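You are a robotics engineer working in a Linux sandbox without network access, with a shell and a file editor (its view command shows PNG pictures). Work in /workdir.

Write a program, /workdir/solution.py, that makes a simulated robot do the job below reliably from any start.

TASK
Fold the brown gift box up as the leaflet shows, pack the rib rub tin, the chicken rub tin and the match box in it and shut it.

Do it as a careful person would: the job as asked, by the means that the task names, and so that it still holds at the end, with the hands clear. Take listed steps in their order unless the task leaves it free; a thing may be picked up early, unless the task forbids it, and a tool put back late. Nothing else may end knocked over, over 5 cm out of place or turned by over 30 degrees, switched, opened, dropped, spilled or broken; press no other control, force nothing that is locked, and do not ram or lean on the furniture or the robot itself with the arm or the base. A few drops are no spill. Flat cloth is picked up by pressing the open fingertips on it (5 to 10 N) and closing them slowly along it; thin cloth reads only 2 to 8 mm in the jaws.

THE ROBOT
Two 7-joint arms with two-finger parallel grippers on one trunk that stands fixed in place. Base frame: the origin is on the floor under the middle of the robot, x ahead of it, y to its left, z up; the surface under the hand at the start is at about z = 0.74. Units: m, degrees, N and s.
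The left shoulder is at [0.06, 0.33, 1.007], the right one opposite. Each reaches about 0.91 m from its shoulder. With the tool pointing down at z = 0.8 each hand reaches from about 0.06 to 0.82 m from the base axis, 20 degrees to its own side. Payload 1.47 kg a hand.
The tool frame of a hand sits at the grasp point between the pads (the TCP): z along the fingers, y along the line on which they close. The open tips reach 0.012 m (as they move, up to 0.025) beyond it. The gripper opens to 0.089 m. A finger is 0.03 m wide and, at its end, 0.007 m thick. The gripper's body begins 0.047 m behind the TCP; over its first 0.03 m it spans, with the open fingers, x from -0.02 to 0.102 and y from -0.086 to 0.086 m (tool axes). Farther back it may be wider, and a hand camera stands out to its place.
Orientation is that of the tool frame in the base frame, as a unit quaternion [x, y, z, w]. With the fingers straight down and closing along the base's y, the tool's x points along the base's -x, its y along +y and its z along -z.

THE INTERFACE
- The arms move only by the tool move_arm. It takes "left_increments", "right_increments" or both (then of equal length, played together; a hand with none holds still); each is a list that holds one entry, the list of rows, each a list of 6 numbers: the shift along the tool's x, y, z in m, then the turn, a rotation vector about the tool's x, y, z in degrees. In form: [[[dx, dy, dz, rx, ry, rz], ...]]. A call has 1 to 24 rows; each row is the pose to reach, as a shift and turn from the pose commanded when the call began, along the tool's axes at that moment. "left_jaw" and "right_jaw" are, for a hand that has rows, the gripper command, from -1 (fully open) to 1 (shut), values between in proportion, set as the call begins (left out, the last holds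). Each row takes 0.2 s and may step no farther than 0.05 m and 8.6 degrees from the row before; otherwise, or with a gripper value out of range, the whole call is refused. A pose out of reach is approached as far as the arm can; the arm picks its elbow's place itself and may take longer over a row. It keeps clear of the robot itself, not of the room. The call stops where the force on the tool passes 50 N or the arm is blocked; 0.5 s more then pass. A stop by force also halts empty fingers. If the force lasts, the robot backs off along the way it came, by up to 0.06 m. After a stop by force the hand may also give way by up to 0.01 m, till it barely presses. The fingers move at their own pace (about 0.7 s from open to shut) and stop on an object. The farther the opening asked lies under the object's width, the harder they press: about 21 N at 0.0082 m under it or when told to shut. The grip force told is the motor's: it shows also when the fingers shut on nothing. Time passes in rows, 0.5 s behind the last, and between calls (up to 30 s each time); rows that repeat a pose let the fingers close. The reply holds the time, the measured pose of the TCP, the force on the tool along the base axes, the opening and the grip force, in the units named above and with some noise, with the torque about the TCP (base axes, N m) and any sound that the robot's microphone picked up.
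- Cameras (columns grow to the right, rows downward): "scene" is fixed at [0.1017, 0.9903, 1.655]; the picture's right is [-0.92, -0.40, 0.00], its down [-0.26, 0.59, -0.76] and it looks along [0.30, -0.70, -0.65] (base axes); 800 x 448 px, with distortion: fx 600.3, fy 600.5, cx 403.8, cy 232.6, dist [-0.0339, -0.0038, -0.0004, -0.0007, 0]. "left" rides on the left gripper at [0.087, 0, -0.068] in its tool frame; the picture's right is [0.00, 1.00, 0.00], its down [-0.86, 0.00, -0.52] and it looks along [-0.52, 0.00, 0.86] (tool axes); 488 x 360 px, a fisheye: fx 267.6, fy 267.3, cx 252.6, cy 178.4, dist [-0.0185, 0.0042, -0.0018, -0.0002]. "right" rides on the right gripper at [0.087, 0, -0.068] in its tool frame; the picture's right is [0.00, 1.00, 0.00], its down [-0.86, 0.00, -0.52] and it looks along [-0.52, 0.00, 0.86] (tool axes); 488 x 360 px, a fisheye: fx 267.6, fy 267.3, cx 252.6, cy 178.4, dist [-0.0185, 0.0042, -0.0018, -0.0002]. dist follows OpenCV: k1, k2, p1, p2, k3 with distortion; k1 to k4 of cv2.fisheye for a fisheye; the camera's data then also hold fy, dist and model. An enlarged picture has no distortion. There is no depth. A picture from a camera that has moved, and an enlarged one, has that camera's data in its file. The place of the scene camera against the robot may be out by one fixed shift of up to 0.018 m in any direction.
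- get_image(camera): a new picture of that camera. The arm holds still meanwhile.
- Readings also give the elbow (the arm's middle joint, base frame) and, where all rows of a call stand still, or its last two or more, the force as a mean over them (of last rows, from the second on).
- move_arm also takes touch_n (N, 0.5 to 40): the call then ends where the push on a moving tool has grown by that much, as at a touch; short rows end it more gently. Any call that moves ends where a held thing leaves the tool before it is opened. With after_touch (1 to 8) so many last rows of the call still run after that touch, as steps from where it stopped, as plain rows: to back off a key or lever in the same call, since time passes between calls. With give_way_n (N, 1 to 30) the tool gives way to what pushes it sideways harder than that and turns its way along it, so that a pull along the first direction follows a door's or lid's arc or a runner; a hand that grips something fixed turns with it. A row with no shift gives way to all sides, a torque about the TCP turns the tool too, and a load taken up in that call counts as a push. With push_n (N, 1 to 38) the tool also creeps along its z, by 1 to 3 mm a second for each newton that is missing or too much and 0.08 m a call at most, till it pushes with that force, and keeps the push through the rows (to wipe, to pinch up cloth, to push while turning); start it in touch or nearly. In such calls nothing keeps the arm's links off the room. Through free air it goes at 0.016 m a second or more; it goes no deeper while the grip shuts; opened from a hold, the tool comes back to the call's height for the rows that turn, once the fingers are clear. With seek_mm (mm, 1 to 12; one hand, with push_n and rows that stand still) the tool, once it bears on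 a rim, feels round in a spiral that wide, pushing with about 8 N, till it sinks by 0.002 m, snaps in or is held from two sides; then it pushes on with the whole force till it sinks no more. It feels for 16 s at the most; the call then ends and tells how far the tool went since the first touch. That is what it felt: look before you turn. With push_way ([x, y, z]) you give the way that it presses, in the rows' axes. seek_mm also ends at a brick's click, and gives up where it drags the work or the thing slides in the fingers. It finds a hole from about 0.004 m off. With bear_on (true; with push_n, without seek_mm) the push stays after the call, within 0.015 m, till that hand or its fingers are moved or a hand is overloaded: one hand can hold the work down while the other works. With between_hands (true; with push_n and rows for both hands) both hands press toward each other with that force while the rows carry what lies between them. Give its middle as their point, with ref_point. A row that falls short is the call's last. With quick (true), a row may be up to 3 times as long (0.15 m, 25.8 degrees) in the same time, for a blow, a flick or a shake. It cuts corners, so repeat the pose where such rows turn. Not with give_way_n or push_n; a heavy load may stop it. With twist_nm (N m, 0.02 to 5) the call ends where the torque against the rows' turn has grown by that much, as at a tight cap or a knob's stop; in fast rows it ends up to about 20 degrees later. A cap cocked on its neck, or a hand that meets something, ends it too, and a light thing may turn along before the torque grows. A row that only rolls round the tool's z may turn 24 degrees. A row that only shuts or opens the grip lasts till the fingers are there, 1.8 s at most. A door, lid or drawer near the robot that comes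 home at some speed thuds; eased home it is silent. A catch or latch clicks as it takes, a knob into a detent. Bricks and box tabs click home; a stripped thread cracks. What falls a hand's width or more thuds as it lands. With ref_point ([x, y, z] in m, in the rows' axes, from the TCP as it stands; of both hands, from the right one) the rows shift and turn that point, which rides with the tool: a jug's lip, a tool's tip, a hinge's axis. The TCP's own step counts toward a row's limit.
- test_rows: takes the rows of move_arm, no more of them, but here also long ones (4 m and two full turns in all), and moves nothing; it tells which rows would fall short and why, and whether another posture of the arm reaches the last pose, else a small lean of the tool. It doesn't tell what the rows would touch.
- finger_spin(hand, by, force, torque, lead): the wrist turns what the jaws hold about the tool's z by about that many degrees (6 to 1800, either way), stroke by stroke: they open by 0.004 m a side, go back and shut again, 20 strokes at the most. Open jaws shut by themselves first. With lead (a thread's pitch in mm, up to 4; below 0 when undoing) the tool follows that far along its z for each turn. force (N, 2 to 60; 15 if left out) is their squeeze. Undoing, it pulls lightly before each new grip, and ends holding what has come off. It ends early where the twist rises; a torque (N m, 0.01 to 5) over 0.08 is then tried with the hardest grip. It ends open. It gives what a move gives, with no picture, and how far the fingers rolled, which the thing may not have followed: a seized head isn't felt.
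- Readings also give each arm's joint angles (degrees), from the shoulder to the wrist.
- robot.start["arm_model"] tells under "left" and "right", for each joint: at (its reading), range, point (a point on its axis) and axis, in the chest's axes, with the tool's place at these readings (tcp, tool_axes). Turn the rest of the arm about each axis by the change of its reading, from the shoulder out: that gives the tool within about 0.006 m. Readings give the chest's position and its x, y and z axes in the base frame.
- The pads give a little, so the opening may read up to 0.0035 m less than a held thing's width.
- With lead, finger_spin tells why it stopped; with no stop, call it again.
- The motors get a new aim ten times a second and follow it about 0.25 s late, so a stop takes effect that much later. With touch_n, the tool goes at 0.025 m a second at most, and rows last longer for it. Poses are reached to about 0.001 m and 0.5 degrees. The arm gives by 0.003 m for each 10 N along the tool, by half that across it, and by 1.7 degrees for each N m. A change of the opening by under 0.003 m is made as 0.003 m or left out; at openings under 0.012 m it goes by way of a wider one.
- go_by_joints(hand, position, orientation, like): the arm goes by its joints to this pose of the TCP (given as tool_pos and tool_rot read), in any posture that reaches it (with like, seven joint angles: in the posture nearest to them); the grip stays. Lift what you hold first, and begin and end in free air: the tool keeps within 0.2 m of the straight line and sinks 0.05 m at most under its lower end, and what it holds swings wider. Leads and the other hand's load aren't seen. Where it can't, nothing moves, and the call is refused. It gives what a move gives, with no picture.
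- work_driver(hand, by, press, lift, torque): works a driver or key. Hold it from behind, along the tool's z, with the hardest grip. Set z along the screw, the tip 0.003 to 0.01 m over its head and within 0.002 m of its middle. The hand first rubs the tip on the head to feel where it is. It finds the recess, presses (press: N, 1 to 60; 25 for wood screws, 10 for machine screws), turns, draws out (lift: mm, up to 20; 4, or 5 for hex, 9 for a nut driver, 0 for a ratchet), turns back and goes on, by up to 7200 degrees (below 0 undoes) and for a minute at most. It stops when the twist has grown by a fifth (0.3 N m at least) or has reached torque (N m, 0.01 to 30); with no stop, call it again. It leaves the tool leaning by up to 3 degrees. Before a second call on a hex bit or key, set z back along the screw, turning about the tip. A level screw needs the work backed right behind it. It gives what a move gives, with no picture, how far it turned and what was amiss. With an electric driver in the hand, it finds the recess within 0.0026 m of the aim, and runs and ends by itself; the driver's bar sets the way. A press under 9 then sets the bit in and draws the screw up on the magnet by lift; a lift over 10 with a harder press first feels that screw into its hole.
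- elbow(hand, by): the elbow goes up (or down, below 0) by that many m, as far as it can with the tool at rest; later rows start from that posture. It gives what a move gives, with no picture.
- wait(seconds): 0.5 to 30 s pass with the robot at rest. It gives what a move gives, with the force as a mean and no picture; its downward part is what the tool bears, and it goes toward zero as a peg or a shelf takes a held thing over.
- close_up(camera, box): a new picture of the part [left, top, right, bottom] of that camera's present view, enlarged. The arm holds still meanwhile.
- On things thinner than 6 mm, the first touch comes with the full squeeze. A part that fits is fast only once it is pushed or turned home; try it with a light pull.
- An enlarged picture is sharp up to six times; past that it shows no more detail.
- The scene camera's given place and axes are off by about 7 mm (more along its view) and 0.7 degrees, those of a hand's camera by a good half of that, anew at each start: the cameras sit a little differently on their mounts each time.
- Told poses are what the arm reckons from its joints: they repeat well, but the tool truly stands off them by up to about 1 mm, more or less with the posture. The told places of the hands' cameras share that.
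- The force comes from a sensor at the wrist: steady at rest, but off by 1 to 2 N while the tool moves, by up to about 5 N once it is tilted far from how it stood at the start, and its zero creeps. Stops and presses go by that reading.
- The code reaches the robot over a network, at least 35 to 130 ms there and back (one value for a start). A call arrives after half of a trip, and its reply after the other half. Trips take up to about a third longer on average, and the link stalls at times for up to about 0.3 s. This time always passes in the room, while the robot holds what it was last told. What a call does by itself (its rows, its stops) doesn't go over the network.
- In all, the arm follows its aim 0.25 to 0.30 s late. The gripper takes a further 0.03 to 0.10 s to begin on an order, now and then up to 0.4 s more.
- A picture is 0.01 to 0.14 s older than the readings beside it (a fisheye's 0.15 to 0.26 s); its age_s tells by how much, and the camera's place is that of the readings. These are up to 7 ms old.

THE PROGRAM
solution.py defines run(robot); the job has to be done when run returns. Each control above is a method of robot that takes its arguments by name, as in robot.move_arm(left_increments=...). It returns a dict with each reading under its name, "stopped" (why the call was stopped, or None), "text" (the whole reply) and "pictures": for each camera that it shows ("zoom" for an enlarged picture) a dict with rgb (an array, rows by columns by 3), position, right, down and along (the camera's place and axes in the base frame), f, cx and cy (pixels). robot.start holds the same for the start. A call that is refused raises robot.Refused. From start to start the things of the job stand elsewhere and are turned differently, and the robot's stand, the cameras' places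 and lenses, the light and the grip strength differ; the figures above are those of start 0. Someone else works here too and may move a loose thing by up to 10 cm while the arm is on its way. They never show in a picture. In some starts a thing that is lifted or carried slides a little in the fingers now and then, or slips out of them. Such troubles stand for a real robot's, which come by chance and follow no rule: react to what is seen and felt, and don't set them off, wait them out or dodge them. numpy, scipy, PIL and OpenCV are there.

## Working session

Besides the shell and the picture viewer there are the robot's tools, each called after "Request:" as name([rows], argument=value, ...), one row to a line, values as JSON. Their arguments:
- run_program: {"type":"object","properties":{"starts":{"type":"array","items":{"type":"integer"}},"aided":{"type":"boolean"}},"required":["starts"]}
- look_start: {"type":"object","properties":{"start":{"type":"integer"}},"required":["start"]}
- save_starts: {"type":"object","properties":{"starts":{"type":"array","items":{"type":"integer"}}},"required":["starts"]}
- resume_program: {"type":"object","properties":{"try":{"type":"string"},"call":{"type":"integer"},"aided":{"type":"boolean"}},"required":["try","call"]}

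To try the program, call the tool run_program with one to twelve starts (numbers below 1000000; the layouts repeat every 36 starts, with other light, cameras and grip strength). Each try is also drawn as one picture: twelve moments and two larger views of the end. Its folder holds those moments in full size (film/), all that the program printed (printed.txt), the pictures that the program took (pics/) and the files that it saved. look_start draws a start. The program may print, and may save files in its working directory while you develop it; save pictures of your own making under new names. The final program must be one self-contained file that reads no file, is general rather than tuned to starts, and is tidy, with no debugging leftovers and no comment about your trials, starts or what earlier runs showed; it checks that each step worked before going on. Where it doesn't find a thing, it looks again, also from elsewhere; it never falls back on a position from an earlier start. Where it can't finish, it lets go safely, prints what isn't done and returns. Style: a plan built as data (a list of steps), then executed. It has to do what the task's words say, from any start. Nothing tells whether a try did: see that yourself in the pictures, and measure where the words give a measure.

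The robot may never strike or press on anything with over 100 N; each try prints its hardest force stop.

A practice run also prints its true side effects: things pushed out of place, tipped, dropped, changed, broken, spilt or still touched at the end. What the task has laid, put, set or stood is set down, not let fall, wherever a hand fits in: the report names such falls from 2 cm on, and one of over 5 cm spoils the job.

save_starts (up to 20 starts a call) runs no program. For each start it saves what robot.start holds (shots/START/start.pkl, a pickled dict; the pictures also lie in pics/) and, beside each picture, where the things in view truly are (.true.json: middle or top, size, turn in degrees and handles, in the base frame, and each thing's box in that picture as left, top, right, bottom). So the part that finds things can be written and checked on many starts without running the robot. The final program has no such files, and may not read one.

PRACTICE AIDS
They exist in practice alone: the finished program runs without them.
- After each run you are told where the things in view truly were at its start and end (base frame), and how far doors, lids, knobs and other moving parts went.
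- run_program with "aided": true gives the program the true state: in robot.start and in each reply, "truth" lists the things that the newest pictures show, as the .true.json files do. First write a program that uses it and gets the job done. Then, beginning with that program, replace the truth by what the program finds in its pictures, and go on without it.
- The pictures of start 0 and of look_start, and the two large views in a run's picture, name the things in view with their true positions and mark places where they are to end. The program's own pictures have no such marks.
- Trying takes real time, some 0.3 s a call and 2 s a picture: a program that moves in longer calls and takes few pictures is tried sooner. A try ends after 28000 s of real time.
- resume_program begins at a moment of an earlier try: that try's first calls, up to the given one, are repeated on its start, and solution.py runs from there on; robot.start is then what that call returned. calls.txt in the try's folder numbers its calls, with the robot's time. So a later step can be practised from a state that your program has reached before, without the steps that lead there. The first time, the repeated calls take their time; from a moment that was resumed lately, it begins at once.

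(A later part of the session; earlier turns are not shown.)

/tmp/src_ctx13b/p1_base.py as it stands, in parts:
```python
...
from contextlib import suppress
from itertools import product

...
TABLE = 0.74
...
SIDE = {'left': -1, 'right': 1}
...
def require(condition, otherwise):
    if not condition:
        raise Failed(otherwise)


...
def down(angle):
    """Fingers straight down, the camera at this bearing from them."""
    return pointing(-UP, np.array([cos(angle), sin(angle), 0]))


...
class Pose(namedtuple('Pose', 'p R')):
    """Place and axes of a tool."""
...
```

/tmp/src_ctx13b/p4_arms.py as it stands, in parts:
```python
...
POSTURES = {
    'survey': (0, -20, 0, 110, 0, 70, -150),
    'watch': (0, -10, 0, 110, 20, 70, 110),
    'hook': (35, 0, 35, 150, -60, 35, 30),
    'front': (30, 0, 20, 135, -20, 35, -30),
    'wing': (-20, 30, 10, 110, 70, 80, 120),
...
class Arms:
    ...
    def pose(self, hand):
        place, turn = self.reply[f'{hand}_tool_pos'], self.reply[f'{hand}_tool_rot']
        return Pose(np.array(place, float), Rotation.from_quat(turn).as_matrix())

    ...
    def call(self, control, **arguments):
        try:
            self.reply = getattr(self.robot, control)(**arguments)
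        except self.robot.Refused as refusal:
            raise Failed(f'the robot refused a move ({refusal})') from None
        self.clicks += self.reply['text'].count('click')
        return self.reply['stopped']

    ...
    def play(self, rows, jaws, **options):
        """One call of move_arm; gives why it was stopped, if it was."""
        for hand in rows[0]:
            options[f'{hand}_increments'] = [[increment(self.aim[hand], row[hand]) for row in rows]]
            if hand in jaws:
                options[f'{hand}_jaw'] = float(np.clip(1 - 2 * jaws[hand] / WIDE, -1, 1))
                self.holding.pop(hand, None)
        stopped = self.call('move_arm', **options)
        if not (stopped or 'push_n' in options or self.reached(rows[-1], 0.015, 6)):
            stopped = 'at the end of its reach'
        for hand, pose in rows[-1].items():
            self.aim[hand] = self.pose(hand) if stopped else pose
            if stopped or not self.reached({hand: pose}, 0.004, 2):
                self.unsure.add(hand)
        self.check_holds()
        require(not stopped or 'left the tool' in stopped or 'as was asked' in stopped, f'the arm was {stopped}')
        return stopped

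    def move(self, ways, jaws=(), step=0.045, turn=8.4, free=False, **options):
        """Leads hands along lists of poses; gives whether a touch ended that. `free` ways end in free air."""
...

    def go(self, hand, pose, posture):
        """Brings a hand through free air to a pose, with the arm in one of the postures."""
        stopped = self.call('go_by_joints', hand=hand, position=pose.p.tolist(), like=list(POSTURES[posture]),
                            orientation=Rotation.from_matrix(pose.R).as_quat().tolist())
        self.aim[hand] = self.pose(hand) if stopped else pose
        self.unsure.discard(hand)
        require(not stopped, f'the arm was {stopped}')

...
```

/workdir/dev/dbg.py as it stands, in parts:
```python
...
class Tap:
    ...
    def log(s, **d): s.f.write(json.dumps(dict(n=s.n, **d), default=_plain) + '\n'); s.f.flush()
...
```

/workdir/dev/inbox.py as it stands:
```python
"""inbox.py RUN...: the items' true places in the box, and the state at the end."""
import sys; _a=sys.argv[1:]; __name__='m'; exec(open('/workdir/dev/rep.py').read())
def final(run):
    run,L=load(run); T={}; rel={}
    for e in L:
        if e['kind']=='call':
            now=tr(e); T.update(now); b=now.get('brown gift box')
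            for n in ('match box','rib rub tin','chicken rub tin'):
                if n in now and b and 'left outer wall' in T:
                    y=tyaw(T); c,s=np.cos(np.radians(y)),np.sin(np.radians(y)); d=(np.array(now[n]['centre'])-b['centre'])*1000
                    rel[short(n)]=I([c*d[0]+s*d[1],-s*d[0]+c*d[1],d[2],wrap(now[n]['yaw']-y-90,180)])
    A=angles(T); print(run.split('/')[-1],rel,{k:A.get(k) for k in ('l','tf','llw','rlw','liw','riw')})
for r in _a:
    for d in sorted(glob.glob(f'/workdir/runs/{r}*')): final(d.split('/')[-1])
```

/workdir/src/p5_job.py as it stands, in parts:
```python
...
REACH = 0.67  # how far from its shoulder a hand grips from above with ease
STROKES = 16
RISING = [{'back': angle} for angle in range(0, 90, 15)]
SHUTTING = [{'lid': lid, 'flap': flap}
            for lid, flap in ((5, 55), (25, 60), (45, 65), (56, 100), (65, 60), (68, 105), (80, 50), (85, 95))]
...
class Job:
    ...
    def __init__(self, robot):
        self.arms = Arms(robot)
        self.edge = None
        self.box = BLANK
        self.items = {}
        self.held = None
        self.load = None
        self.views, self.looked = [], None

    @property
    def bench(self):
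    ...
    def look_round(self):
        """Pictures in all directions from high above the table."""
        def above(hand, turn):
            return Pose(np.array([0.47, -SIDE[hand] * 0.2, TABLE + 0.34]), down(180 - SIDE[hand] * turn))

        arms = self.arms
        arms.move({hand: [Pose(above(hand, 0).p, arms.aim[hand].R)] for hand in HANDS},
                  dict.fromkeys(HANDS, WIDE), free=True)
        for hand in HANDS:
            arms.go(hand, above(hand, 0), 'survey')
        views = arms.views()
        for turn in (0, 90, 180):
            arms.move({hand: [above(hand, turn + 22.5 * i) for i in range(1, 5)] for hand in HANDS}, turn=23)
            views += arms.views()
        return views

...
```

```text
truly, at the start (base frame, m): brown gift box middle [0.557, 0.025, 0.741], turned -157.0 degrees; rib rub tin middle [0.383, -0.391, 0.748], turned 154.0 degrees; brown gift box inside top [0.559, 0.021, 0.743], turned -157.0 degrees; chicken rub tin middle [0.544, -0.382, 0.748], turned -116.0 degrees; match box middle [0.522, 0.406, 0.748], turned -168.0 degrees; brown gift box right lid wing middle [0.522, -0.212, 0.741], turned to 0.0 degrees (shut 90.0, open 0.0); brown gift box right back ear middle [0.472, -0.121, 0.741], turned to 0.0 degrees (shut 90.0, open 0.0); brown gift box lid middle [0.636, -0.164, 0.741], turned to 0.0 degrees (shut 90.0, open 0.0); brown gift box tuck flap middle [0.674, -0.254, 0.741], turned to -0.0 degrees (shut 90.0, open 0.0); brown gift box back wall middle [0.597, -0.07, 0.741], turned to -0.0 degrees (shut 90.0, open 0.0); brown gift box right front ear middle [0.394, 0.067, 0.741], turned to -0.0 degrees (shut 90.0, open 0.0); brown gift box right outer wall middle [0.424, -0.031, 0.741], turned to 0.0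 degrees (shut 90.0, open 0.0); brown gift box right wall top middle [0.387, -0.046, 0.741], turned to 0.0 degrees (shut 90.0, open 0.0); brown gift box right inner wall middle [0.351, -0.062, 0.741], turned to 0.0 degrees (shut 90.0, open 0.0); brown gift box front wall middle [0.518, 0.12, 0.741], turned to 0.0 degrees (shut 90.0, open 0.0); brown gift box left lid wing middle [0.752, -0.116, 0.741], turned to 0.0 degrees (shut 90.0, open 0.0)
truly, at the end (base frame, m): brown gift box left wall top middle [0.475, 0.106, 0.815], turned to 88.2 degrees (shut 90.0, open 0.0); brown gift box right wall top middle [0.476, -0.104, 0.815], turned to 88.1 degrees (shut 90.0, open 0.0); brown gift box left outer wall middle [0.475, 0.109, 0.778], turned to 89.6 degrees (shut 90.0, open 0.0); brown gift box left lid wing middle [0.475, 0.098, 0.786], turned to 89.2 degrees (shut 90.0, open 0.0); brown gift box right outer wall middle [0.476, -0.108, 0.778], turned to 89.6 degrees (shut 90.0, open 0.0); brown gift box right lid wing middle [0.476, -0.096, 0.786], turned to 89.2 degrees (shut 90.0, open 0.0); brown gift box left inner wall middle [0.475, 0.102, 0.779], turned to 91.3 degrees (shut 90.0, open 0.0); brown gift box right inner wall middle [0.476, -0.1, 0.779], turned to 91.4 degrees (shut 90.0, open 0.0); brown gift box front wall middle [0.409, 0.001, 0.778], turned to 89.3 degrees (shut 90.0, open 0.0); brown gift box tuck flap middle [0.412, 0.001, 0.779], turned to 89.7 degrees (shut 90.0, open 0.0); brown gift box lid middle [0.476, 0.001, 0.813], turned to 90.0 degrees (shut 90.0, open 0.0); brown gift box back wall middle [0.541, 0.001, 0.778], turned to 91.0 degrees (shut 90.0, open 0.0)
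truly, parts that move: brown gift box right lid wing turns from 90 (shut) to 0 (open) degrees: 0 at the start, 0 to 167.1 on the way, 89.2 at the end; brown gift box right back ear turns from 90 (shut) to 0 (open) degrees: 0 at the start, -1 to 171.2 on the way, 89.6 at the end; brown gift box lid turns from 90 (shut) to 0 (open) degrees: 0 at the start, -6 to 90 on the way, 90 at the end; brown gift box tuck flap turns from 90 (shut) to 0 (open) degrees: -0 at the start, -0.8 to 108.2 on the way, 89.7 at the end; brown gift box back wall turns from 90 (shut) to 0 (open) degrees: -0 at the start, -0 to 91.1 on the way, 91 at the end; brown gift box right front ear turns from 90 (shut) to 0 (open) degrees: -0 at the start, -1 to 172 on the way, 89.6 at the end; brown gift box right outer wall turns from 90 (shut) to 0 (open) degrees: 0 at the start, 0 to 90.3 on the way, 89.6 at the end; brown gift box right wall top turns from 90 (shut) to 0 (open) degrees: 0 at the start, 0 to 99.7 on the way, 88.1 at the end
Could not raise the front wall: the robot refused a move (it found no way there; nothing moved).
end 610.7

start 187: the program ran to its end; ended at 563 s after 349 calls; force stops 0; side effects: none; picture: runs/071_start187/film.png
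truly, at the start (base frame, m): brown gift box middle [0.386, 0.017, 0.741], turned -85.0 degrees; rib rub tin middle [0.502, -0.292, 0.748], turned -178.0 degrees; brown gift box inside top [0.39, 0.017, 0.743], turned -85.0 degrees; chicken rub tin middle [0.624, -0.354, 0.748], turned 164.0 degrees; match box middle [0.471, 0.382, 0.748], turned 41.0 degrees; brown gift box left back ear middle [0.475, 0.16, 0.741], turned to 0.0 degrees (shut 90.0, open 0.0); brown gift box left outer wall middle [0.373, 0.161, 0.741], turned to 0.0 degrees (shut 90.0, open 0.0); brown gift box left wall top middle [0.37, 0.201, 0.741], turned to 0.0 degrees (shut 90.0, open 0.0); brown gift box right inner wall middle [0.406, -0.206, 0.741], turned to 0.0 degrees (shut 90.0, open 0.0); brown gift box back wall middle [0.489, 0.026, 0.741], turned to -0.0 degrees (shut 90.0, open 0.0); brown gift box left inner wall middle [0.366, 0.24, 0.741], turned to 0.0 degrees (shut 90.0, open 0.0); brown gift box left lid wing middle [0.579, 0.159, 0.741], turned to 0.0 degrees (shut 90.0, open 0.0); brown gift box right wall top middle [0.403, -0.167, 0.741], turned to 0.0 degrees (shut 90.0, open 0.0); brown gift box left front ear middle [0.273, 0.142, 0.741], turned to -0.0 degrees (shut 90.0, open 0.0); brown gift box lid middle [0.59, 0.035, 0.741], turned to -0.0 degrees (shut 90.0, open 0.0); brown gift box right back ear middle [0.499, -0.109, 0.741], turned to 0.0 degrees (shut 90.0, open 0.0)
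truly, at the end (base frame, m): brown gift box left wall top middle [0.475, 0.105, 0.815], turned to 87.3 degrees (shut 90.0, open 0.0); brown gift box right wall top middle [0.475, -0.105, 0.815], turned to 87.0 degrees (shut 90.0, open 0.0); brown gift box left lid wing middle [0.475, 0.097, 0.786], turned to 89.2 degrees (shut 90.0, open 0.0); brown gift box left outer wall middle [0.475, 0.108, 0.778], turned to 89.6 degrees (shut 90.0, open 0.0); brown gift box right lid wing middle [0.475, -0.098, 0.786], turned to 89.2 degrees (shut 90.0, open 0.0); brown gift box right outer wall middle [0.475, -0.109, 0.778], turned to 89.6 degrees (shut 90.0, open 0.0); brown gift box left inner wall middle [0.475, 0.101, 0.779], turned to 92.1 degrees (shut 90.0, open 0.0); brown gift box right inner wall middle [0.475, -0.102, 0.779], turned to 92.4 degrees (shut 90.0, open 0.0); brown gift box front wall middle [0.408, 0.0, 0.778], turned to 89.3 degrees (shut 90.0, open 0.0); brown gift box lid middle [0.475, 0.0, 0.814], turned to 89.9 degrees (shut 90.0, open 0.0); brown gift box back wall middle [0.541, 0.0, 0.778], turned to 91.0 degrees (shut 90.0, open 0.0)
truly, parts that move: brown gift box left back ear turns from 90 (shut) to 0 (open) degrees: 0 at the start, -5.3 to 165 on the way, 89.6 at the end; brown gift box left outer wall turns from 90 (shut) to 0 (open) degrees: 0 at the start, 0 to 90.3 on the way, 89.6 at the end; brown gift box left wall top turns from 90 (shut) to 0 (open) degrees: 0 at the start, 0 to 99.5 on the way, 87.3 at the end; brown gift box right inner wall turns from 90 (shut) to 0 (open) degrees: 0 at the start, 0 to 108.9 on the way, 92.4 at the end; brown gift box back wall turns from 90 (shut) to 0 (open) degrees: -0 at the start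, -0 to 91.1 on the way, 91 at the end; brown gift box left inner wall turns from 90 (shut) to 0 (open) degrees: 0 at the start, 0 to 109.4 on the way, 92.1 at the end; brown gift box left lid wing turns from 90 (shut) to 0 (open) degrees: 0 at the start, -0.9 to 164.3 on the way, 89.2 at the end; brown gift box right wall top turns from 90 (shut) to 0 (open) degrees: 0 at the start, 0 to 99.8 on the way, 87 at the end
end 562.6

start 188: the program ran to its end; ended at 652 s after 361 calls; force stops 0; side effects: none; picture: runs/071_start188/film.png
truly, at the start (base frame, m): brown gift box middle [0.473, -0.114, 0.741], turned -65.0 degrees; rib rub tin middle [0.348, -0.394, 0.748], turned -31.0 degrees; brown gift box inside top [0.477, -0.112, 0.743], turned -65.0 degrees; chicken rub tin middle [0.691, -0.348, 0.748], turned 67.0 degrees; match box middle [0.53, 0.337, 0.748], turned -137.0 degrees; brown gift box left back ear middle [0.507, 0.052, 0.741], turned to 0.0 degrees (shut 90.0, open 0.0); brown gift box left outer wall middle [0.411, 0.017, 0.741], turned to 0.0 degrees (shut 90.0, open 0.0); brown gift box left wall top middle [0.394, 0.053, 0.741], turned to 0.0 degrees (shut 90.0, open 0.0); brown gift box left lid wing middle [0.605, 0.087, 0.741], turned to 0.0 degrees (shut 90.0, open 0.0); brown gift box left inner wall middle [0.377, 0.089, 0.741], turned to 0.0 degrees (shut 90.0, open 0.0); brown gift box back wall middle [0.567, -0.069, 0.741], turned to -0.0 degrees (shut 90.0, open 0.0); brown gift box right front ear middle [0.44, -0.279, 0.741], turned to -0.0 degrees (shut 90.0, open 0.0); brown gift box lid middle [0.658, -0.026, 0.741], turned to -0.0 degrees (shut 90.0, open 0.0); brown gift box right outer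 wall middle [0.536, -0.245, 0.741], turned to -0.0 degrees (shut 90.0, open 0.0); brown gift box right wall top middle [0.553, -0.281, 0.741], turned to 0.0 degrees (shut 90.0, open 0.0); brown gift box left front ear middle [0.324, -0.036, 0.741], turned to -0.0 degrees (shut 90.0, open 0.0)
truly, at the end (base frame, m): brown gift box left wall top middle [0.478, 0.105, 0.815], turned to 88.0 degrees (shut 90.0, open 0.0); brown gift box right wall top middle [0.478, -0.105, 0.815], turned to 88.5 degrees (shut 90.0, open 0.0); brown gift box left outer wall middle [0.478, 0.109, 0.778], turned to 89.6 degrees (shut 90.0, open 0.0); brown gift box left lid wing middle [0.478, 0.097, 0.786], turned to 89.2 degrees (shut 90.0, open 0.0); brown gift box right outer wall middle [0.478, -0.108, 0.778], turned to 89.6 degrees (shut 90.0, open 0.0); brown gift box right lid wing middle [0.479, -0.097, 0.786], turned to 89.2 degrees (shut 90.0, open 0.0); brown gift box left inner wall middle [0.478, 0.101, 0.779], turned to 91.5 degrees (shut 90.0, open 0.0); brown gift box right inner wall middle [0.478, -0.101, 0.779], turned to 90.9 degrees (shut 90.0, open 0.0); brown gift box front wall middle [0.411, 0.0, 0.778], turned to 89.3 degrees (shut 90.0, open 0.0); brown gift box lid middle [0.479, 0.0, 0.813], turned to 90.1 degrees (shut 90.0, open 0.0)
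truly, parts that move: brown gift box left back ear turns from 90 (shut) to 0 (open) degrees: 0 at the start, -4.3 to 166.3 on the way, 89.6 at the end; brown gift box left outer wall turns from 90 (shut) to 0 (open) degrees: 0 at the start, 0 to 90.3 on the way, 89.6 at the end; brown gift box left wall top turns from 90 (shut) to 0 (open) degrees: 0 at the start, 0 to 99.7 on the way, 88 at the end; brown gift box left lid wing turns from 90 (shut) to 0 (open) degrees: 0 at the start, 0 to 166.3 on the way, 89.2 at the end; brown gift box left inner wall turns from 90 (shut) to 0 (open) degrees: 0 at the start, 0 to 108.8 on the way, 91.5 at the end; brown gift box back wall turns from 90 (shut) to 0 (open) degrees: -0 at the start, -0 to 91.1 on the way, 91 at the end; brown gift box right front ear turns from 90 (shut) to 0 (open) degrees: -0 at the start, -1 to 172 on the way, 89.6 at the end; brown gift box lid turns from 90 (shut) to 0 (open) degrees: -0 at the start, -5.4 to 90.1 on the way, 90.1 at the end
Could not pack the rib rub tin: the right hand lost its hold.
Could not pack the match box: the robot refused a move (it found no way there; nothing moved).
end 651.1

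start 189: the program ran to its end; ended at 563 s after 336 calls; force stops 0; side effects: none; picture: runs/071_start189/film.png
truly, at the start (base frame, m): brown gift box middle [0.38, -0.03, 0.741], turned -84.0 degrees; rib rub tin middle [0.429, -0.397, 0.748], turned -113.0 degrees; brown gift box inside top [0.383, -0.03, 0.743], turned -84.0 degrees; chicken rub tin middle [0.624, -0.298, 0.748], turned 91.0 degrees; match box middle [0.488, 0.281, 0.748], turned 157.0 degrees; brown gift box right inner wall middle [0.401, -0.253, 0.741], turned to 0.0 degrees (shut 90.0, open 0.0); brown gift box right wall top middle [0.398, -0.214, 0.741], turned to 0.0 degrees (shut 90.0, open 0.0); brown gift box right outer wall middle [0.394, -0.174, 0.741], turned to -0.0 degrees (shut 90.0, open 0.0); brown gift box left outer wall middle [0.365, 0.114, 0.741], turned to 0.0 degrees (shut 90.0, open 0.0); brown gift box left back ear middle [0.467, 0.114, 0.741], turned to 0.0 degrees (shut 90.0, open 0.0); brown gift box left wall top middle [0.361, 0.154, 0.741], turned to 0.0 degrees (shut 90.0, open 0.0); brown gift box back wall middle [0.482, -0.02, 0.741], turned to -0.0 degrees (shut 90.0, open 0.0); brown gift box right back ear middle [0.494, -0.154, 0.741], turned to 0.0 degrees (shut 90.0, open 0.0); brown gift box left front ear middle [0.265, 0.094, 0.741], turned to -0.0 degrees (shut 90.0, open 0.0); brown gift box front wall middle [0.277, -0.04, 0.741], turned to 0.0 degrees (shut 90.0, open 0.0); brown gift box right front ear middle [0.292, -0.174, 0.741], turned to -0.0 degrees (shut 90.0, open 0.0)
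truly, at the end (base frame, m): brown gift box left wall top middle [0.479, 0.106, 0.815], turned to 86.7 degrees (shut 90.0, open 0.0); brown gift box right wall top middle [0.478, -0.104, 0.815], turned to 86.2 degrees (shut 90.0, open 0.0); brown gift box left lid wing middle [0.479, 0.098, 0.786], turned to 89.2 degrees (shut 90.0, open 0.0); brown gift box left outer wall middle [0.479, 0.109, 0.778], turned to 89.6 degrees (shut 90.0, open 0.0); brown gift box right lid wing middle [0.478, -0.097, 0.786], turned to 89.2 degrees (shut 90.0, open 0.0); brown gift box right outer wall middle [0.478, -0.108, 0.778], turned to 89.6 degrees (shut 90.0, open 0.0); brown gift box left inner wall middle [0.479, 0.102, 0.779], turned to 92.7 degrees (shut 90.0, open 0.0); brown gift box right inner wall middle [0.478, -0.101, 0.779], turned to 93.2 degrees (shut 90.0, open 0.0); brown gift box tuck flap middle [0.415, 0.001, 0.78], turned to 89.9 degrees (shut 90.0, open 0.0); brown gift box front wall middle [0.412, 0.001, 0.778], turned to 89.3 degrees (shut 90.0, open 0.0); brown gift box lid middle [0.479, 0.001, 0.814], turned to 89.8 degrees (shut 90.0, open 0.0)
truly, parts that move: brown gift box right inner wall turns from 90 (shut) to 0 (open) degrees: 0 at the start, 0 to 109.9 on the way, 93.2 at the end; brown gift box right wall top turns from 90 (shut) to 0 (open) degrees: 0 at the start, 0 to 99.7 on the way, 86.2 at the end; brown gift box right outer wall turns from 90 (shut) to 0 (open) degrees: -0 at the start, -0.6 to 90.3 on the way, 89.6 at the end; brown gift box left outer wall turns from 90 (shut) to 0 (open) degrees: 0 at the start, 0 to 90.3 on the way, 89.6 at the end; brown gift box left back ear turns from 90 (shut) to 0 (open) degrees: 0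 at the start, -5.9 to 166.4 on the way, 89.6 at the end; brown gift box left wall top turns from 90 (shut) to 0 (open) degrees: 0 at the start, 0 to 99.7 on the way, 86.7 at the end; brown gift box back wall turns from 90 (shut) to 0 (open) degrees: -0 at the start, -0 to 91.1 on the way, 91 at the end; brown gift box right back ear turns from 90 (shut) to 0 (open) degrees: 0 at the start, -1.1 to 169.8 on the way, 89.6 at the end
end 562.7

start 190: the program ran to its end; ended at 724 s after 429 calls; force stops 0; side effects: none; picture: runs/071_start190/film.png
truly, at the start (base frame, m): brown gift box middle [0.587, -0.16, 0.741], turned -21.0 degrees; rib rub tin middle [0.502, -0.477, 0.748], turned 155.0 degrees; brown gift box inside top [0.589, -0.156, 0.743], turned -21.0 degrees; chicken rub tin middle [0.769, -0.372, 0.748], turned 4.0 degrees; match box middle [0.463, 0.185, 0.748], turned -96.0 degrees; brown gift box left back ear middle [0.497, -0.017, 0.741], turned to 0.0 degrees (shut 90.0, open 0.0); brown gift box left lid wing middle [0.543, 0.076, 0.741], turned to 0.0 degrees (shut 90.0, open 0.0); brown gift box left wall top middle [0.414, -0.095, 0.741], turned to 0.0 degrees (shut 90.0, open 0.0); brown gift box left inner wall middle [0.378, -0.081, 0.741], turned to 0.0 degrees (shut 90.0, open 0.0); brown gift box left outer wall middle [0.452, -0.109, 0.741], turned to -0.0 degrees (shut 90.0, open 0.0); brown gift box left front ear middle [0.425, -0.208, 0.741], turned to -0.0 degrees (shut 90.0, open 0.0); brown gift box back wall middle [0.624, -0.063, 0.741], turned to -0.0 degrees (shut 90.0, open 0.0); brown gift box lid middle [0.659, 0.032, 0.741], turned to 0.0 degrees (shut 90.0, open 0.0); brown gift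 box front wall middle [0.551, -0.256, 0.741], turned to 0.0 degrees (shut 90.0, open 0.0); brown gift box tuck flap middle [0.694, 0.123, 0.741], turned to -0.0 degrees (shut 90.0, open 0.0); brown gift box right front ear middle [0.678, -0.303, 0.741], turned to -0.0 degrees (shut 90.0, open 0.0)
truly, at the end (base frame, m): brown gift box middle [0.475, 0.001, 0.741], turned -90.0 degrees; brown gift box left wall top middle [0.476, 0.106, 0.815], turned to 88.4 degrees (shut 90.0, open 0.0); brown gift box right wall top middle [0.475, -0.104, 0.815], turned to 87.6 degrees (shut 90.0, open 0.0); brown gift box left outer wall middle [0.476, 0.109, 0.778], turned to 89.6 degrees (shut 90.0, open 0.0); brown gift box left lid wing middle [0.476, 0.098, 0.786], turned to 89.2 degrees (shut 90.0, open 0.0); brown gift box right outer wall middle [0.475, -0.108, 0.778], turned to 89.6 degrees (shut 90.0, open 0.0); brown gift box right lid wing middle [0.475, -0.097, 0.786], turned to 89.2 degrees (shut 90.0, open 0.0); brown gift box left inner wall middle [0.476, 0.102, 0.779], turned to 91.0 degrees (shut 90.0, open 0.0); brown gift box right inner wall middle [0.475, -0.101, 0.779], turned to 91.8 degrees (shut 90.0, open 0.0); brown gift box front wall middle [0.408, 0.001, 0.778], turned to 89.3 degrees (shut 90.0, open 0.0); brown gift box tuck flap middle [0.411, 0.001, 0.779], turned to 89.6 degrees (shut 90.0, open 0.0); brown gift box lid middle [0.476, 0.001, 0.813], turned to 90.0 degrees (shut 90.0, open 0.0); brown gift box back wall middle [0.541, 0.001, 0.778], turned to 91.0 degrees (shut 90.0, open 0.0)
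truly, parts that move: brown gift box left back ear turns from 90 (shut) to 0 (open) degrees: 0 at the start, -5.1 to 166.4 on the way, 89.6 at the end; brown gift box left lid wing turns from 90 (shut) to 0 (open) degrees: 0 at the start, -1.4 to 163.9 on the way, 89.2 at the end; brown gift box left wall top turns from 90 (shut) to 0 (open) degrees: 0 at the start, 0 to 99.6 on the way, 88.4 at the end; brown gift box left inner wall turns from 90 (shut) to 0 (open) degrees: 0 at the start, 0 to 109.2 on the way, 91 at the end; brown gift box left outer wall turns from 90 (shut) to 0 (open) degrees: -0 at the start, -0 to 90.3 on the way, 89.6 at the end; brown gift box left front ear turns from 90 (shut) to 0 (open) degrees: -0 at the start, -1 to 172 on the way, 89.6 at the end; brown gift box back wall turns from 90 (shut) to 0 (open) degrees: -0 at the start, -0 to 91.1 on the way, 91 at the end; brown gift box lid turns from 90 (shut) to 0 (open) degrees: 0 at the start, -6 to 90 on the way, 90 at the end
Could not bring the blank to the table's edge: the left hand lost its hold.
Could not pack the rib rub tin: the right hand lost its hold.
end 723.4

start 191: the program ran to its end; ended at 662 s after 394 calls; force stops 0; side effects: none; picture: runs/071_start191/film.png
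truly, at the start (base frame, m): brown gift box middle [0.418, 0.133, 0.741], turned -92.0 degrees; rib rub tin middle [0.473, -0.32, 0.748], turned 98.0 degrees; brown gift box inside top [0.422, 0.133, 0.743], turned -92.0 degrees; chicken rub tin middle [0.534, -0.201, 0.748], turned -108.0 degrees; match box middle [0.537, 0.452, 0.748], turned -146.0 degrees; brown gift box left outer wall middle [0.422, 0.278, 0.741], turned to 0.0 degrees (shut 90.0, open 0.0); brown gift box back wall middle [0.521, 0.13, 0.741], turned to -0.0 degrees (shut 90.0, open 0.0); brown gift box front wall middle [0.315, 0.136, 0.741], turned to 0.0 degrees (shut 90.0, open 0.0); brown gift box left back ear middle [0.523, 0.265, 0.741], turned to 0.0 degrees (shut 90.0, open 0.0); brown gift box left wall top middle [0.423, 0.318, 0.741], turned to 0.0 degrees (shut 90.0, open 0.0); brown gift box left front ear middle [0.32, 0.271, 0.741], turned to -0.0 degrees (shut 90.0, open 0.0); brown gift box right lid wing middle [0.619, 0.003, 0.741], turned to 0.0 degrees (shut 90.0, open 0.0); brown gift box left inner wall middle [0.424, 0.357, 0.741], turned to 0.0 degrees (shut 90.0, open 0.0); brown gift box right back ear middle [0.515, -0.005, 0.741], turned to 0.0 degrees (shut 90.0, open 0.0); brown gift box right inner wall middle [0.411, -0.091, 0.741], turned to 0.0 degrees (shut 90.0, open 0.0); brown gift box right outer wall middle [0.414, -0.012, 0.741], turned to -0.0 degrees (shut 90.0, open 0.0)
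truly, at the end (base frame, m): brown gift box right wall top middle [0.474, -0.105, 0.815], turned to 87.7 degrees (shut 90.0, open 0.0); brown gift box left wall top middle [0.476, 0.105, 0.815], turned to 87.8 degrees (shut 90.0, open 0.0); brown gift box right outer wall middle [0.474, -0.108, 0.778], turned to 89.6 degrees (shut 90.0, open 0.0); brown gift box right lid wing middle [0.474, -0.097, 0.786], turned to 89.2 degrees (shut 90.0, open 0.0); brown gift box left outer wall middle [0.476, 0.109, 0.778], turned to 89.6 degrees (shut 90.0, open 0.0); brown gift box left lid wing middle [0.476, 0.097, 0.786], turned to 89.2 degrees (shut 90.0, open 0.0); brown gift box right inner wall middle [0.474, -0.101, 0.779], turned to 91.7 degrees (shut 90.0, open 0.0); brown gift box left inner wall middle [0.476, 0.101, 0.779], turned to 91.7 degrees (shut 90.0, open 0.0); brown gift box front wall middle [0.408, 0.001, 0.778], turned to 89.3 degrees (shut 90.0, open 0.0); brown gift box tuck flap middle [0.411, 0.001, 0.779], turned to 89.5 degrees (shut 90.0, open 0.0); brown gift box lid middle [0.476, 0.0, 0.813], turned to 90.1 degrees (shut 90.0, open 0.0); brown gift box back wall middle [0.541, -0.001, 0.778], turned to 91.0 degrees (shut 90.0, open 0.0)
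truly, parts that move: brown gift box left outer wall turns from 90 (shut) to 0 (open) degrees: 0 at the start, 0 to 90.3 on the way, 89.6 at the end; brown gift box back wall turns from 90 (shut) to 0 (open) degrees: -0 at the start, -0 to 91.1 on the way, 91 at the end; brown gift box front wall turns from 90 (shut) to 0 (open) degrees: 0 at the start, 0 to 91.1 on the way, 89.3 at the end; brown gift box left back ear turns from 90 (shut) to 0 (open) degrees: 0 at the start, -4.8 to 165.6 on the way, 89.6 at the end; brown gift box left wall top turns from 90 (shut) to 0 (open) degrees: 0 at the start, 0 to 99.7 on the way, 87.8 at the end; brown gift box left front ear turns from 90 (shut) to 0 (open) degrees: -0 at the start, -1 to 172 on the way, 89.6 at the end; brown gift box right lid wing turns from 90 (shut) to 0 (open) degrees: 0 at the start, 0 to 166.4 on the way, 89.2 at the end; brown gift box left inner wall turns from 90 (shut) to 0 (open) degrees: 0 at the start, 0 to 108.8 on the way, 91.7 at the end
Could not bring the blank to the table's edge: the right hand did not get hold of the chicken rub tin.
Could not pack the match box: the left hand lost its hold.
Could not pack the match box: the left hand lost its hold.
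end 661.6
```

```bash
cd /workdir && python3 dev/inbox.py 071 | cut -c1-100 && cat > /tmp/rf.py <<'EOF'
import json,sys,glob,numpy as np
I=lambda v:np.round(v).astype(int).tolist()
for d in sorted(glob.glob('runs/0[5-9]*')):
    try: L=[json.loads(l) for l in open(d+'/log.jsonl')]
    except Exception: continue
    last=None
    for i,e in enumerate(L):
        if e['kind']=='call': last=e
        if e['kind']=='refused':
            print(d[5:],e['n'],e['at'][:3],e['why'][:60])
            if d[5:8]>='071':
                for h in ('left','right'): print('    ',h,I(np.array(last['r'][h+'_tool_pos'])*1000),I(last['r'][h+'_joint angles']))
                nx=[f for f in L[i:] if f['kind']=='call' and f['at'][:1]==e['at'][:1]]
                if nx: 
                    f=nx[0]; print('     later ok',f['n'],f['args'].get('hand'),I(np.array(f['args']['position'])*1000),I(f['r'][f['args']['hand']+'_joint angles']))
EOF
python3 /tmp/rf.py
```

```text
071_start180 {'mb': [-3, 4, 10, 0], 'rrt': [60, 3, 10, 1], 'crt': [-65, 2, 10, 0]} {'l': 90, 'tf': 9
071_start181 {'mb': [0, 5, 10, 0], 'rrt': [62, 4, 10, 0], 'crt': [-63, 4, 10, -1]} {'l': 90, 'tf': 9
071_start182 {'mb': [-1, 4, 10, 0], 'rrt': [62, 3, 10, 0], 'crt': [-63, 3, 10, -2]} {'l': 90, 'tf': 
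071_start183 {'mb': [-1, 2, 10, 0], 'rrt': [62, -1, 10, 0], 'crt': [-64, -2, 10, -1]} {'l': 90, 'tf'
071_start184 {'mb': [-3, 6, 10, 0], 'rrt': [60, 4, 10, 0], 'crt': [-67, 4, 10, -2]} {'l': 90, 'tf': 
071_start185 {'mb': [-1, 6, 10, -1], 'rrt': [63, 4, 10, 0], 'crt': [-63, 6, 10, -1]} {'l': 90, 'tf':
071_start186 {'mb': [-1, 3, 10, 0], 'rrt': [62, 3, 10, 1], 'crt': [-63, 1, 10, 0]} {'l': 90, 'tf': 9
071_start187 {'mb': [-2, 5, 10, -1], 'rrt': [62, 4, 10, 0], 'crt': [-65, 5, 10, -1]} {'l': 90, 'tf':
071_start188 {'mb': [-2, 4, 10, 0], 'rrt': [61, 4, 10, 0], 'crt': [-65, 3, 10, -1]} {'l': 90, 'tf': 
071_start189 {'mb': [0, 4, 10, -1], 'rrt': [62, 5, 10, 0], 'crt': [-63, 4, 10, -1]} {'l': 90, 'tf': 
071_start190 {'mb': [-2, 7, 10, 0], 'rrt': [61, 3, 10, 0], 'crt': [-64, 3, 10, -1]} {'l': 90, 'tf': 
071_start191 {'mb': [-1, 4, 10, 0], 'rrt': [63, 8, 10, 2], 'crt': [-65, 3, 10, -1]} {'l': 90, 'tf': 
051_start114 76 ['hook_front:1073', 'raise_front:1048'] it found no way there; nothing moved
053_start121 310 ['tuck:1396'] it found no way there; nothing moved
053_start121 310 ['tuck:1396'] it found no way there; nothing moved
053_start121 310 ['tuck:1396'] it found no way there; nothing moved
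053_start121 310 ['tuck:1396'] it found no way there; nothing moved
053_start121 310 ['tuck:1396'] it found no way there; nothing moved
053_start121 310 ['tuck:1396'] it found no way there; nothing moved
053_start128 309 ['tuck:1396'] it found no way there; nothing moved
053_start128 309 ['tuck:1396'] it found no way there; nothing moved
053_start128 309 ['tuck:1396'] it found no way there; nothing moved
053_start128 309 ['tuck:1396'] it found no way there; nothing moved
053_start128 309 ['tuck:1396'] it found no way there; nothing moved
053_start128 309 ['tuck:1396'] it found no way there; nothing moved
053_start134 310 ['tuck:1396'] it found no way there; nothing moved
053_start134 310 ['tuck:1396'] it found no way there; nothing moved
053_start134 310 ['tuck:1396'] it found no way there; nothing moved
053_start134 310 ['tuck:1396'] it found no way there; nothing moved
053_start134 310 ['tuck:1396'] it found no way there; nothing moved
053_start134 310 ['tuck:1396'] it found no way there; nothing moved
059_start148 256 ['stand_by:814', 'pack:1370'] it found no way there; nothing moved
071_start181 66 ['hook_front:1096', 'raise_front:1071'] it found no way there; nothing moved
     left [381, 153, 759] [-98, -18, 128, 141, 30, 40, 4]
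     right [474, -258, 1108] [13, -12, -10, 108, 13, 83, 92]
     later ok 76 right [298, 34, 879] [43, -4, 20, 141, -31, 38, -2]
071_start186 76 ['hook_front:1096', 'raise_front:1071'] it found no way there; nothing moved
     left [392, 141, 759] [44, 13, -16, 140, 13, 37, 15]
     right [475, -258, 1108] [85, -36, -60, 108, -18, 85, 118]
     later ok 86 right [304, 24, 879] [50, -5, 12, 142, -32, 38, 0]
071_start188 272 ['reach_for:1263', 'take:1273', 'put_in:1352'] it found no way there; nothing movedTraceback (most recent call last):
  File "/tmp/rf.py", line 12, in <module>
    for h in ('left','right'): print('    ',h,I(np.array(last['r'][h+'_tool_pos'])*1000),I(last['r'][h+'_joint angles']))
                                                         ~~~~~~~~~^^^^^^^^^^^^^^^
KeyError: 'left_tool_pos'
```

```bash
cd /workdir && cat > /tmp/rf2.py <<'EOF'
import json,sys,glob,numpy as np
I=lambda v:np.round(v).astype(int).tolist()
for d,back,fwd in (('071_start181',7,12),('071_start186',7,12),('071_start188',6,10),('059_start148',4,6)):
    L=[json.loads(l) for l in open('runs/'+d+'/log.jsonl')]
    L=[e for e in L if e['kind']=='refused' or e['kind']=='call' and e['call'] in('go_by_joints','move_arm')]
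    i=[k for k,e in enumerate(L) if e['kind']=='refused'][0]
    print(d)
    for e in L[i-back:i+fwd]:
        if e['kind']=='refused': print('   REFUSED',e['at'][:2]); continue
        r=e['r']; hs=[h for h in ('left','right') if h+'_increments' in e['args'] or e['args'].get('hand')==h]
        print('  ',e['n'],e['at'][0],e['call'][:2],*[f"{h[0]} {I(np.array(r[h+'_tool_pos'])*1000)} q={I(r[h+'_joint angles'])} el={I(np.array(r[h+'_elbow'])*1000)}" for h in hs])
EOF
python3 /tmp/rf2.py
```

```text
071_start181
   57 stroke:1043 mo l [483, 21, 770] q=[26, 23, 9, 133, 5, 7, 118] el=[200, 251, 1257]
   58 stroke:1045 mo l [386, 128, 769] q=[-21, 8, 54, 161, 20, -4, 100] el=[143, 316, 1293]
   59 stroke:1046 mo l [383, 131, 806] q=[-103, 7, 132, 162, 7, 5, 110] el=[98, 340, 1302]
   60 stroke:1047 mo l [475, 258, 1108] q=[-120, 20, 132, 109, 0, 82, 103] el=[59, 410, 1294]
   64 hook_front:1093 mo l [381, 154, 766] q=[-98, -16, 126, 141, 28, 41, 5] el=[117, 224, 1279]
   65 hook_front:1094 mo l [381, 153, 760] q=[-98, -18, 128, 141, 30, 40, 4] el=[119, 215, 1275]
   66 hook_front:1094 mo l [381, 153, 759] q=[-98, -18, 128, 141, 30, 40, 4] el=[119, 215, 1275]
   REFUSED ['hook_front:1096', 'raise_front:1071']
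   67 draw_back:898 mo l [390, 154, 821] q=[-88, -6, 114, 139, 13, 48, 16] el=[106, 277, 1296]
   68 draw_back:898 mo l [392, 251, 889] q=[-104, 24, 119, 140, -20, 63, 29] el=[82, 433, 1286]
   69 stand_by:815 go l [475, 258, 1106] q=[9, -12, -7, 108, 14, 83, 91] el=[50, 338, 1304]
   73 hook_front:1093 mo l [381, 154, 765] q=[24, 10, 3, 142, 6, 37, 21] el=[151, 287, 1287]
   74 hook_front:1094 mo l [381, 153, 759] q=[24, 11, 3, 143, 6, 35, 22] el=[155, 284, 1285]
   75 hook_front:1094 mo l [381, 154, 759] q=[24, 10, 3, 143, 6, 35, 22] el=[154, 285, 1286]
   76 hook_front:1096 go r [297, 34, 879] q=[43, -4, 20, 141, -31, 38, -2] el=[67, -299, 1303]
   77 hook_front:1097 mo r [258, 34, 759] q=[46, 14, 20, 142, -60, 29, 30] el=[130, -233, 1280]
   78 hook_front:1098 mo r [286, 32, 805] q=[41, 6, 21, 143, -47, 30, 14] el=[108, -262, 1293]
   79 hook_front:1100 mo r [287, 34, 805] q=[42, 6, 21, 142, -48, 30, 14] el=[108, -262, 1293]
   80 hook_front:1100 mo r [286, 34, 806] q=[41, 6, 21, 142, -47, 30, 14] el=[108, -262, 1293]
071_start186
   67 stroke:1043 mo l [364, 84, 766] q=[45, 20, -13, 127, 24, 55, 105] el=[174, 234, 1264]
   68 stroke:1045 mo l [446, 93, 766] q=[39, 30, -14, 111, 22, 63, 101] el=[218, 219, 1234]
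   69 stroke:1046 mo l [446, 94, 804] q=[39, 26, -15, 111, 21, 67, 103] el=[203, 231, 1248]
   70 stroke:1047 mo l [477, 258, 1106] q=[29, -13, -24, 108, 10, 83, 94] el=[55, 358, 1303]
   74 hook_front:1093 mo l [392, 142, 765] q=[44, 12, -16, 139, 13, 39, 14] el=[151, 262, 1282]
   75 hook_front:1094 mo l [392, 141, 758] q=[44, 13, -16, 139, 13, 37, 15] el=[153, 258, 1280]
   76 hook_front:1094 mo l [392, 141, 759] q=[44, 13, -16, 140, 13, 37, 15] el=[153, 259, 1281]
   REFUSED ['hook_front:1096', 'raise_front:1071']
   77 draw_back:898 mo l [402, 152, 833] q=[43, 3, -18, 136, 6, 50, 18] el=[119, 297, 1297]
   78 draw_back:898 mo l [402, 249, 889] q=[36, -10, -23, 139, -2, 60, 12] el=[71, 347, 1304]
   79 stand_by:815 go l [475, 258, 1107] q=[13, -12, -10, 108, 13, 83, 92] el=[50, 341, 1304]
   83 hook_front:1093 mo l [392, 141, 765] q=[27, 12, 1, 139, 7, 38, 20] el=[159, 278, 1283]
   84 hook_front:1094 mo l [392, 141, 759] q=[27, 13, 1, 139, 6, 37, 20] el=[163, 276, 1281]
   85 hook_front:1094 mo l [391, 141, 758] q=[28, 13, 1, 140, 6, 36, 20] el=[162, 276, 1281]
   86 hook_front:1096 go r [304, 24, 878] q=[50, -5, 12, 142, -32, 38, 0] el=[68, -303, 1303]
   87 hook_front:1097 mo r [263, 25, 758] q=[52, 13, 12, 143, -58, 27, 30] el=[121, -232, 1281]
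   88 hook_front:1098 mo r [291, 22, 804] q=[48, 6, 13, 144, -46, 30, 14] el=[103, -263, 1294]
   89 hook_front:1100 mo r [292, 23, 805] q=[48, 5, 13, 143, -46, 30, 14] el=[103, -263, 1294]
   90 hook_front:1100 mo r [292, 23, 806] q=[48, 5, 13, 143, -46, 30, 14] el=[103, -264, 1294]
071_start188
   264 set_down:1291 mo r [487, 23, 793] q=[14, 31, 29, 110, -25, 42, -123] el=[240, -260, 1233]
   265 push_along:1375 mo r [497, -20, 794] q=[8, 28, 29, 114, -24, 40, -127] el=[233, -279, 1243]
   266 push_along:1376 mo r [497, -20, 770] q=[10, 31, 27, 115, -26, 38, -126] el=[245, -274, 1234]
   267 push_along:1377 mo r [497, 15, 785] q=[13, 33, 28, 109, -26, 42, -124] el=[247, -261, 1228]
   268 pack:1391 mo r [476, -242, 1050] q=[-11, -11, 21, 114, 4, 76, -137] el=[55, -310, 1304]
   269 stand_by:815 go r [475, -258, 1108] q=[9, -12, -7, 108, 14, 84, 91] el=[51, -337, 1304]
   REFUSED ['reach_for:1263', 'take:1273']
   273 reach_for:1263 go l [526, 431, 900] q=[-90, 45, 91, 120, -51, 69, -113] el=[114, 536, 1215]
   276 take:1277 mo l [526, 431, 793] q=[-81, 50, 75, 124, -64, 58, -106] el=[146, 554, 1184]
   277 take:1278 mo l [526, 431, 769] q=[-79, 52, 71, 124, -67, 56, -105] el=[155, 557, 1175]
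   278 take:1279 mo l [526, 431, 769] q=[-79, 52, 71, 124, -67, 56, -105] el=[155, 557, 1175]
   279 put_in:1358 mo l [488, 213, 799] q=[-62, 52, 82, 131, -66, 58, -120] el=[215, 513, 1183]
   283 put_in:1366 mo l [488, -2, 864] q=[-23, 50, 77, 107, -56, 69, -106] el=[293, 375, 1186]
   284 set_down:1287 mo l [487, -2, 775] q=[-19, 56, 68, 109, -65, 61, -102] el=[317, 366, 1152]
   285 set_down:1290 mo l [487, -1, 775] q=[-19, 56, 68, 109, -65, 61, -102] el=[317, 367, 1153]
   286 set_down:1291 mo l [487, -2, 794] q=[-20, 55, 70, 109, -63, 62, -104] el=[312, 368, 1161]
059_start148
   253 push_along:1353 mo r [493, 18, 794] q=[-17, 58, 71, 105, -64, 65, -102] el=[321, -358, 1147]
   254 push_along:1354 mo r [493, 18, 770] q=[-16, 60, 69, 105, -67, 64, -101] el=[328, -356, 1135]
   255 push_along:1355 mo r [494, -17, 785] q=[-23, 57, 71, 110, -66, 63, -103] el=[314, -385, 1152]
   256 pack:1369 mo r [473, -240, 1050] q=[-77, 46, 116, 112, -40, 92, -98] el=[151, -508, 1227]
   REFUSED ['stand_by:814', 'pack:1370']
   257 stand_by:814 go r [475, -258, 1107] q=[10, -12, -7, 108, 14, 83, 91] el=[51, -338, 1304]
   261 pack:1365 go r [473, -241, 1050] q=[-8, -12, 18, 115, 4, 76, -136] el=[50, -312, 1304]
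   262 pack:1366 mo r [492, -56, 894] q=[5, 12, 29, 117, -10, 50, -140] el=[165, -295, 1283]
   263 pack:1369 mo r [472, -241, 1050] q=[-7, -12, 17, 115, 4, 76, -136] el=[51, -313, 1304]
   264 stand_by:814 go r [475, -258, 1106] q=[8, -12, -6, 108, 14, 83, 91] el=[50, -337, 1304]
```

```bash
cd /workdir && python3 - <<'EOF'
p='src/p4_arms.py'; s=open(p).read()
old=s[s.index("    def go(self, hand, pose, posture):"):s.index("        self.aim[hand] = self.pose(hand) if stopped else pose\n        self.unsure.discard")]
new='''    def go(self, hand, pose, posture, tries=3):
        """Brings a hand through free air to a pose, with the arm in one of the postures."""
        try:
            stopped = self.call('go_by_joints', hand=hand, position=pose.p.tolist(), like=list(POSTURES[posture]),
                                orientation=Rotation.from_matrix(pose.R).as_quat().tolist())
        except Failed:
            require(tries > 1, f'the {hand} arm finds no way')
            return self.go(hand, pose, posture, tries - 1)
'''
open(p,'w').write(s.replace(old,new))
p='src/p1_base.py'; s=open(p).read()
open(p,'w').write(s.replace('from itertools import product','from itertools import cycle, product'))
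p='src/p5_job.py'; s=open(p).read()
s=s.replace('''STROKES = 16
''','''STROKES = 16
LOOKOUTS = (0.47, 0.2), (0.52, 0.33)  # how far ahead and aside the hands stand to look round
''')
s=s.replace('''        self.views, self.looked = [], None
''','''        self.views, self.looked = [], None
        self.lookouts = cycle(LOOKOUTS)
''')
old=s[s.index('        """Pictures in all directions'):s.index('        arms.move({hand: [Pose(above(hand, 0).p')]
new='''        """Pictures in all directions from high above the table, from another place than the last time."""
        arms, (ahead, aside) = self.arms, next(self.lookouts)

        def above(hand, turn):
            return Pose(np.array([ahead, -SIDE[hand] * aside, TABLE + 0.34]), down(180 - SIDE[hand] * turn))

'''
s=s.replace(old,new)
open(p,'w').write(s)
EOF
cat > /tmp/ex6.py <<'EOF'

LOOKOUTS = LOOKOUTS[::-1]
EOF
python3 dev/build.py stop=1 extra=/tmp/ex6.py; sed -n '/def look_round/,/def survey/p' src/p5_job.py
```

```text
1595 lines
    def look_round(self):
        """Pictures in all directions from high above the table, from another place than the last time."""
        arms, (ahead, aside) = self.arms, next(self.lookouts)

        def above(hand, turn):
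            return Pose(np.array([ahead, -SIDE[hand] * aside, TABLE + 0.34]), down(180 - SIDE[hand] * turn))

        arms.move({hand: [Pose(above(hand, 0).p, arms.aim[hand].R)] for hand in HANDS},
                  dict.fromkeys(HANDS, WIDE), free=True)
        for hand in HANDS:
            arms.go(hand, above(hand, 0), 'survey')
        views = arms.views()
        for turn in (0, 90, 180):
            arms.move({hand: [above(hand, turn + 22.5 * i) for i in range(1, 5)] for hand in HANDS}, turn=23)
            views += arms.views()
        return views

    def survey(self):
```

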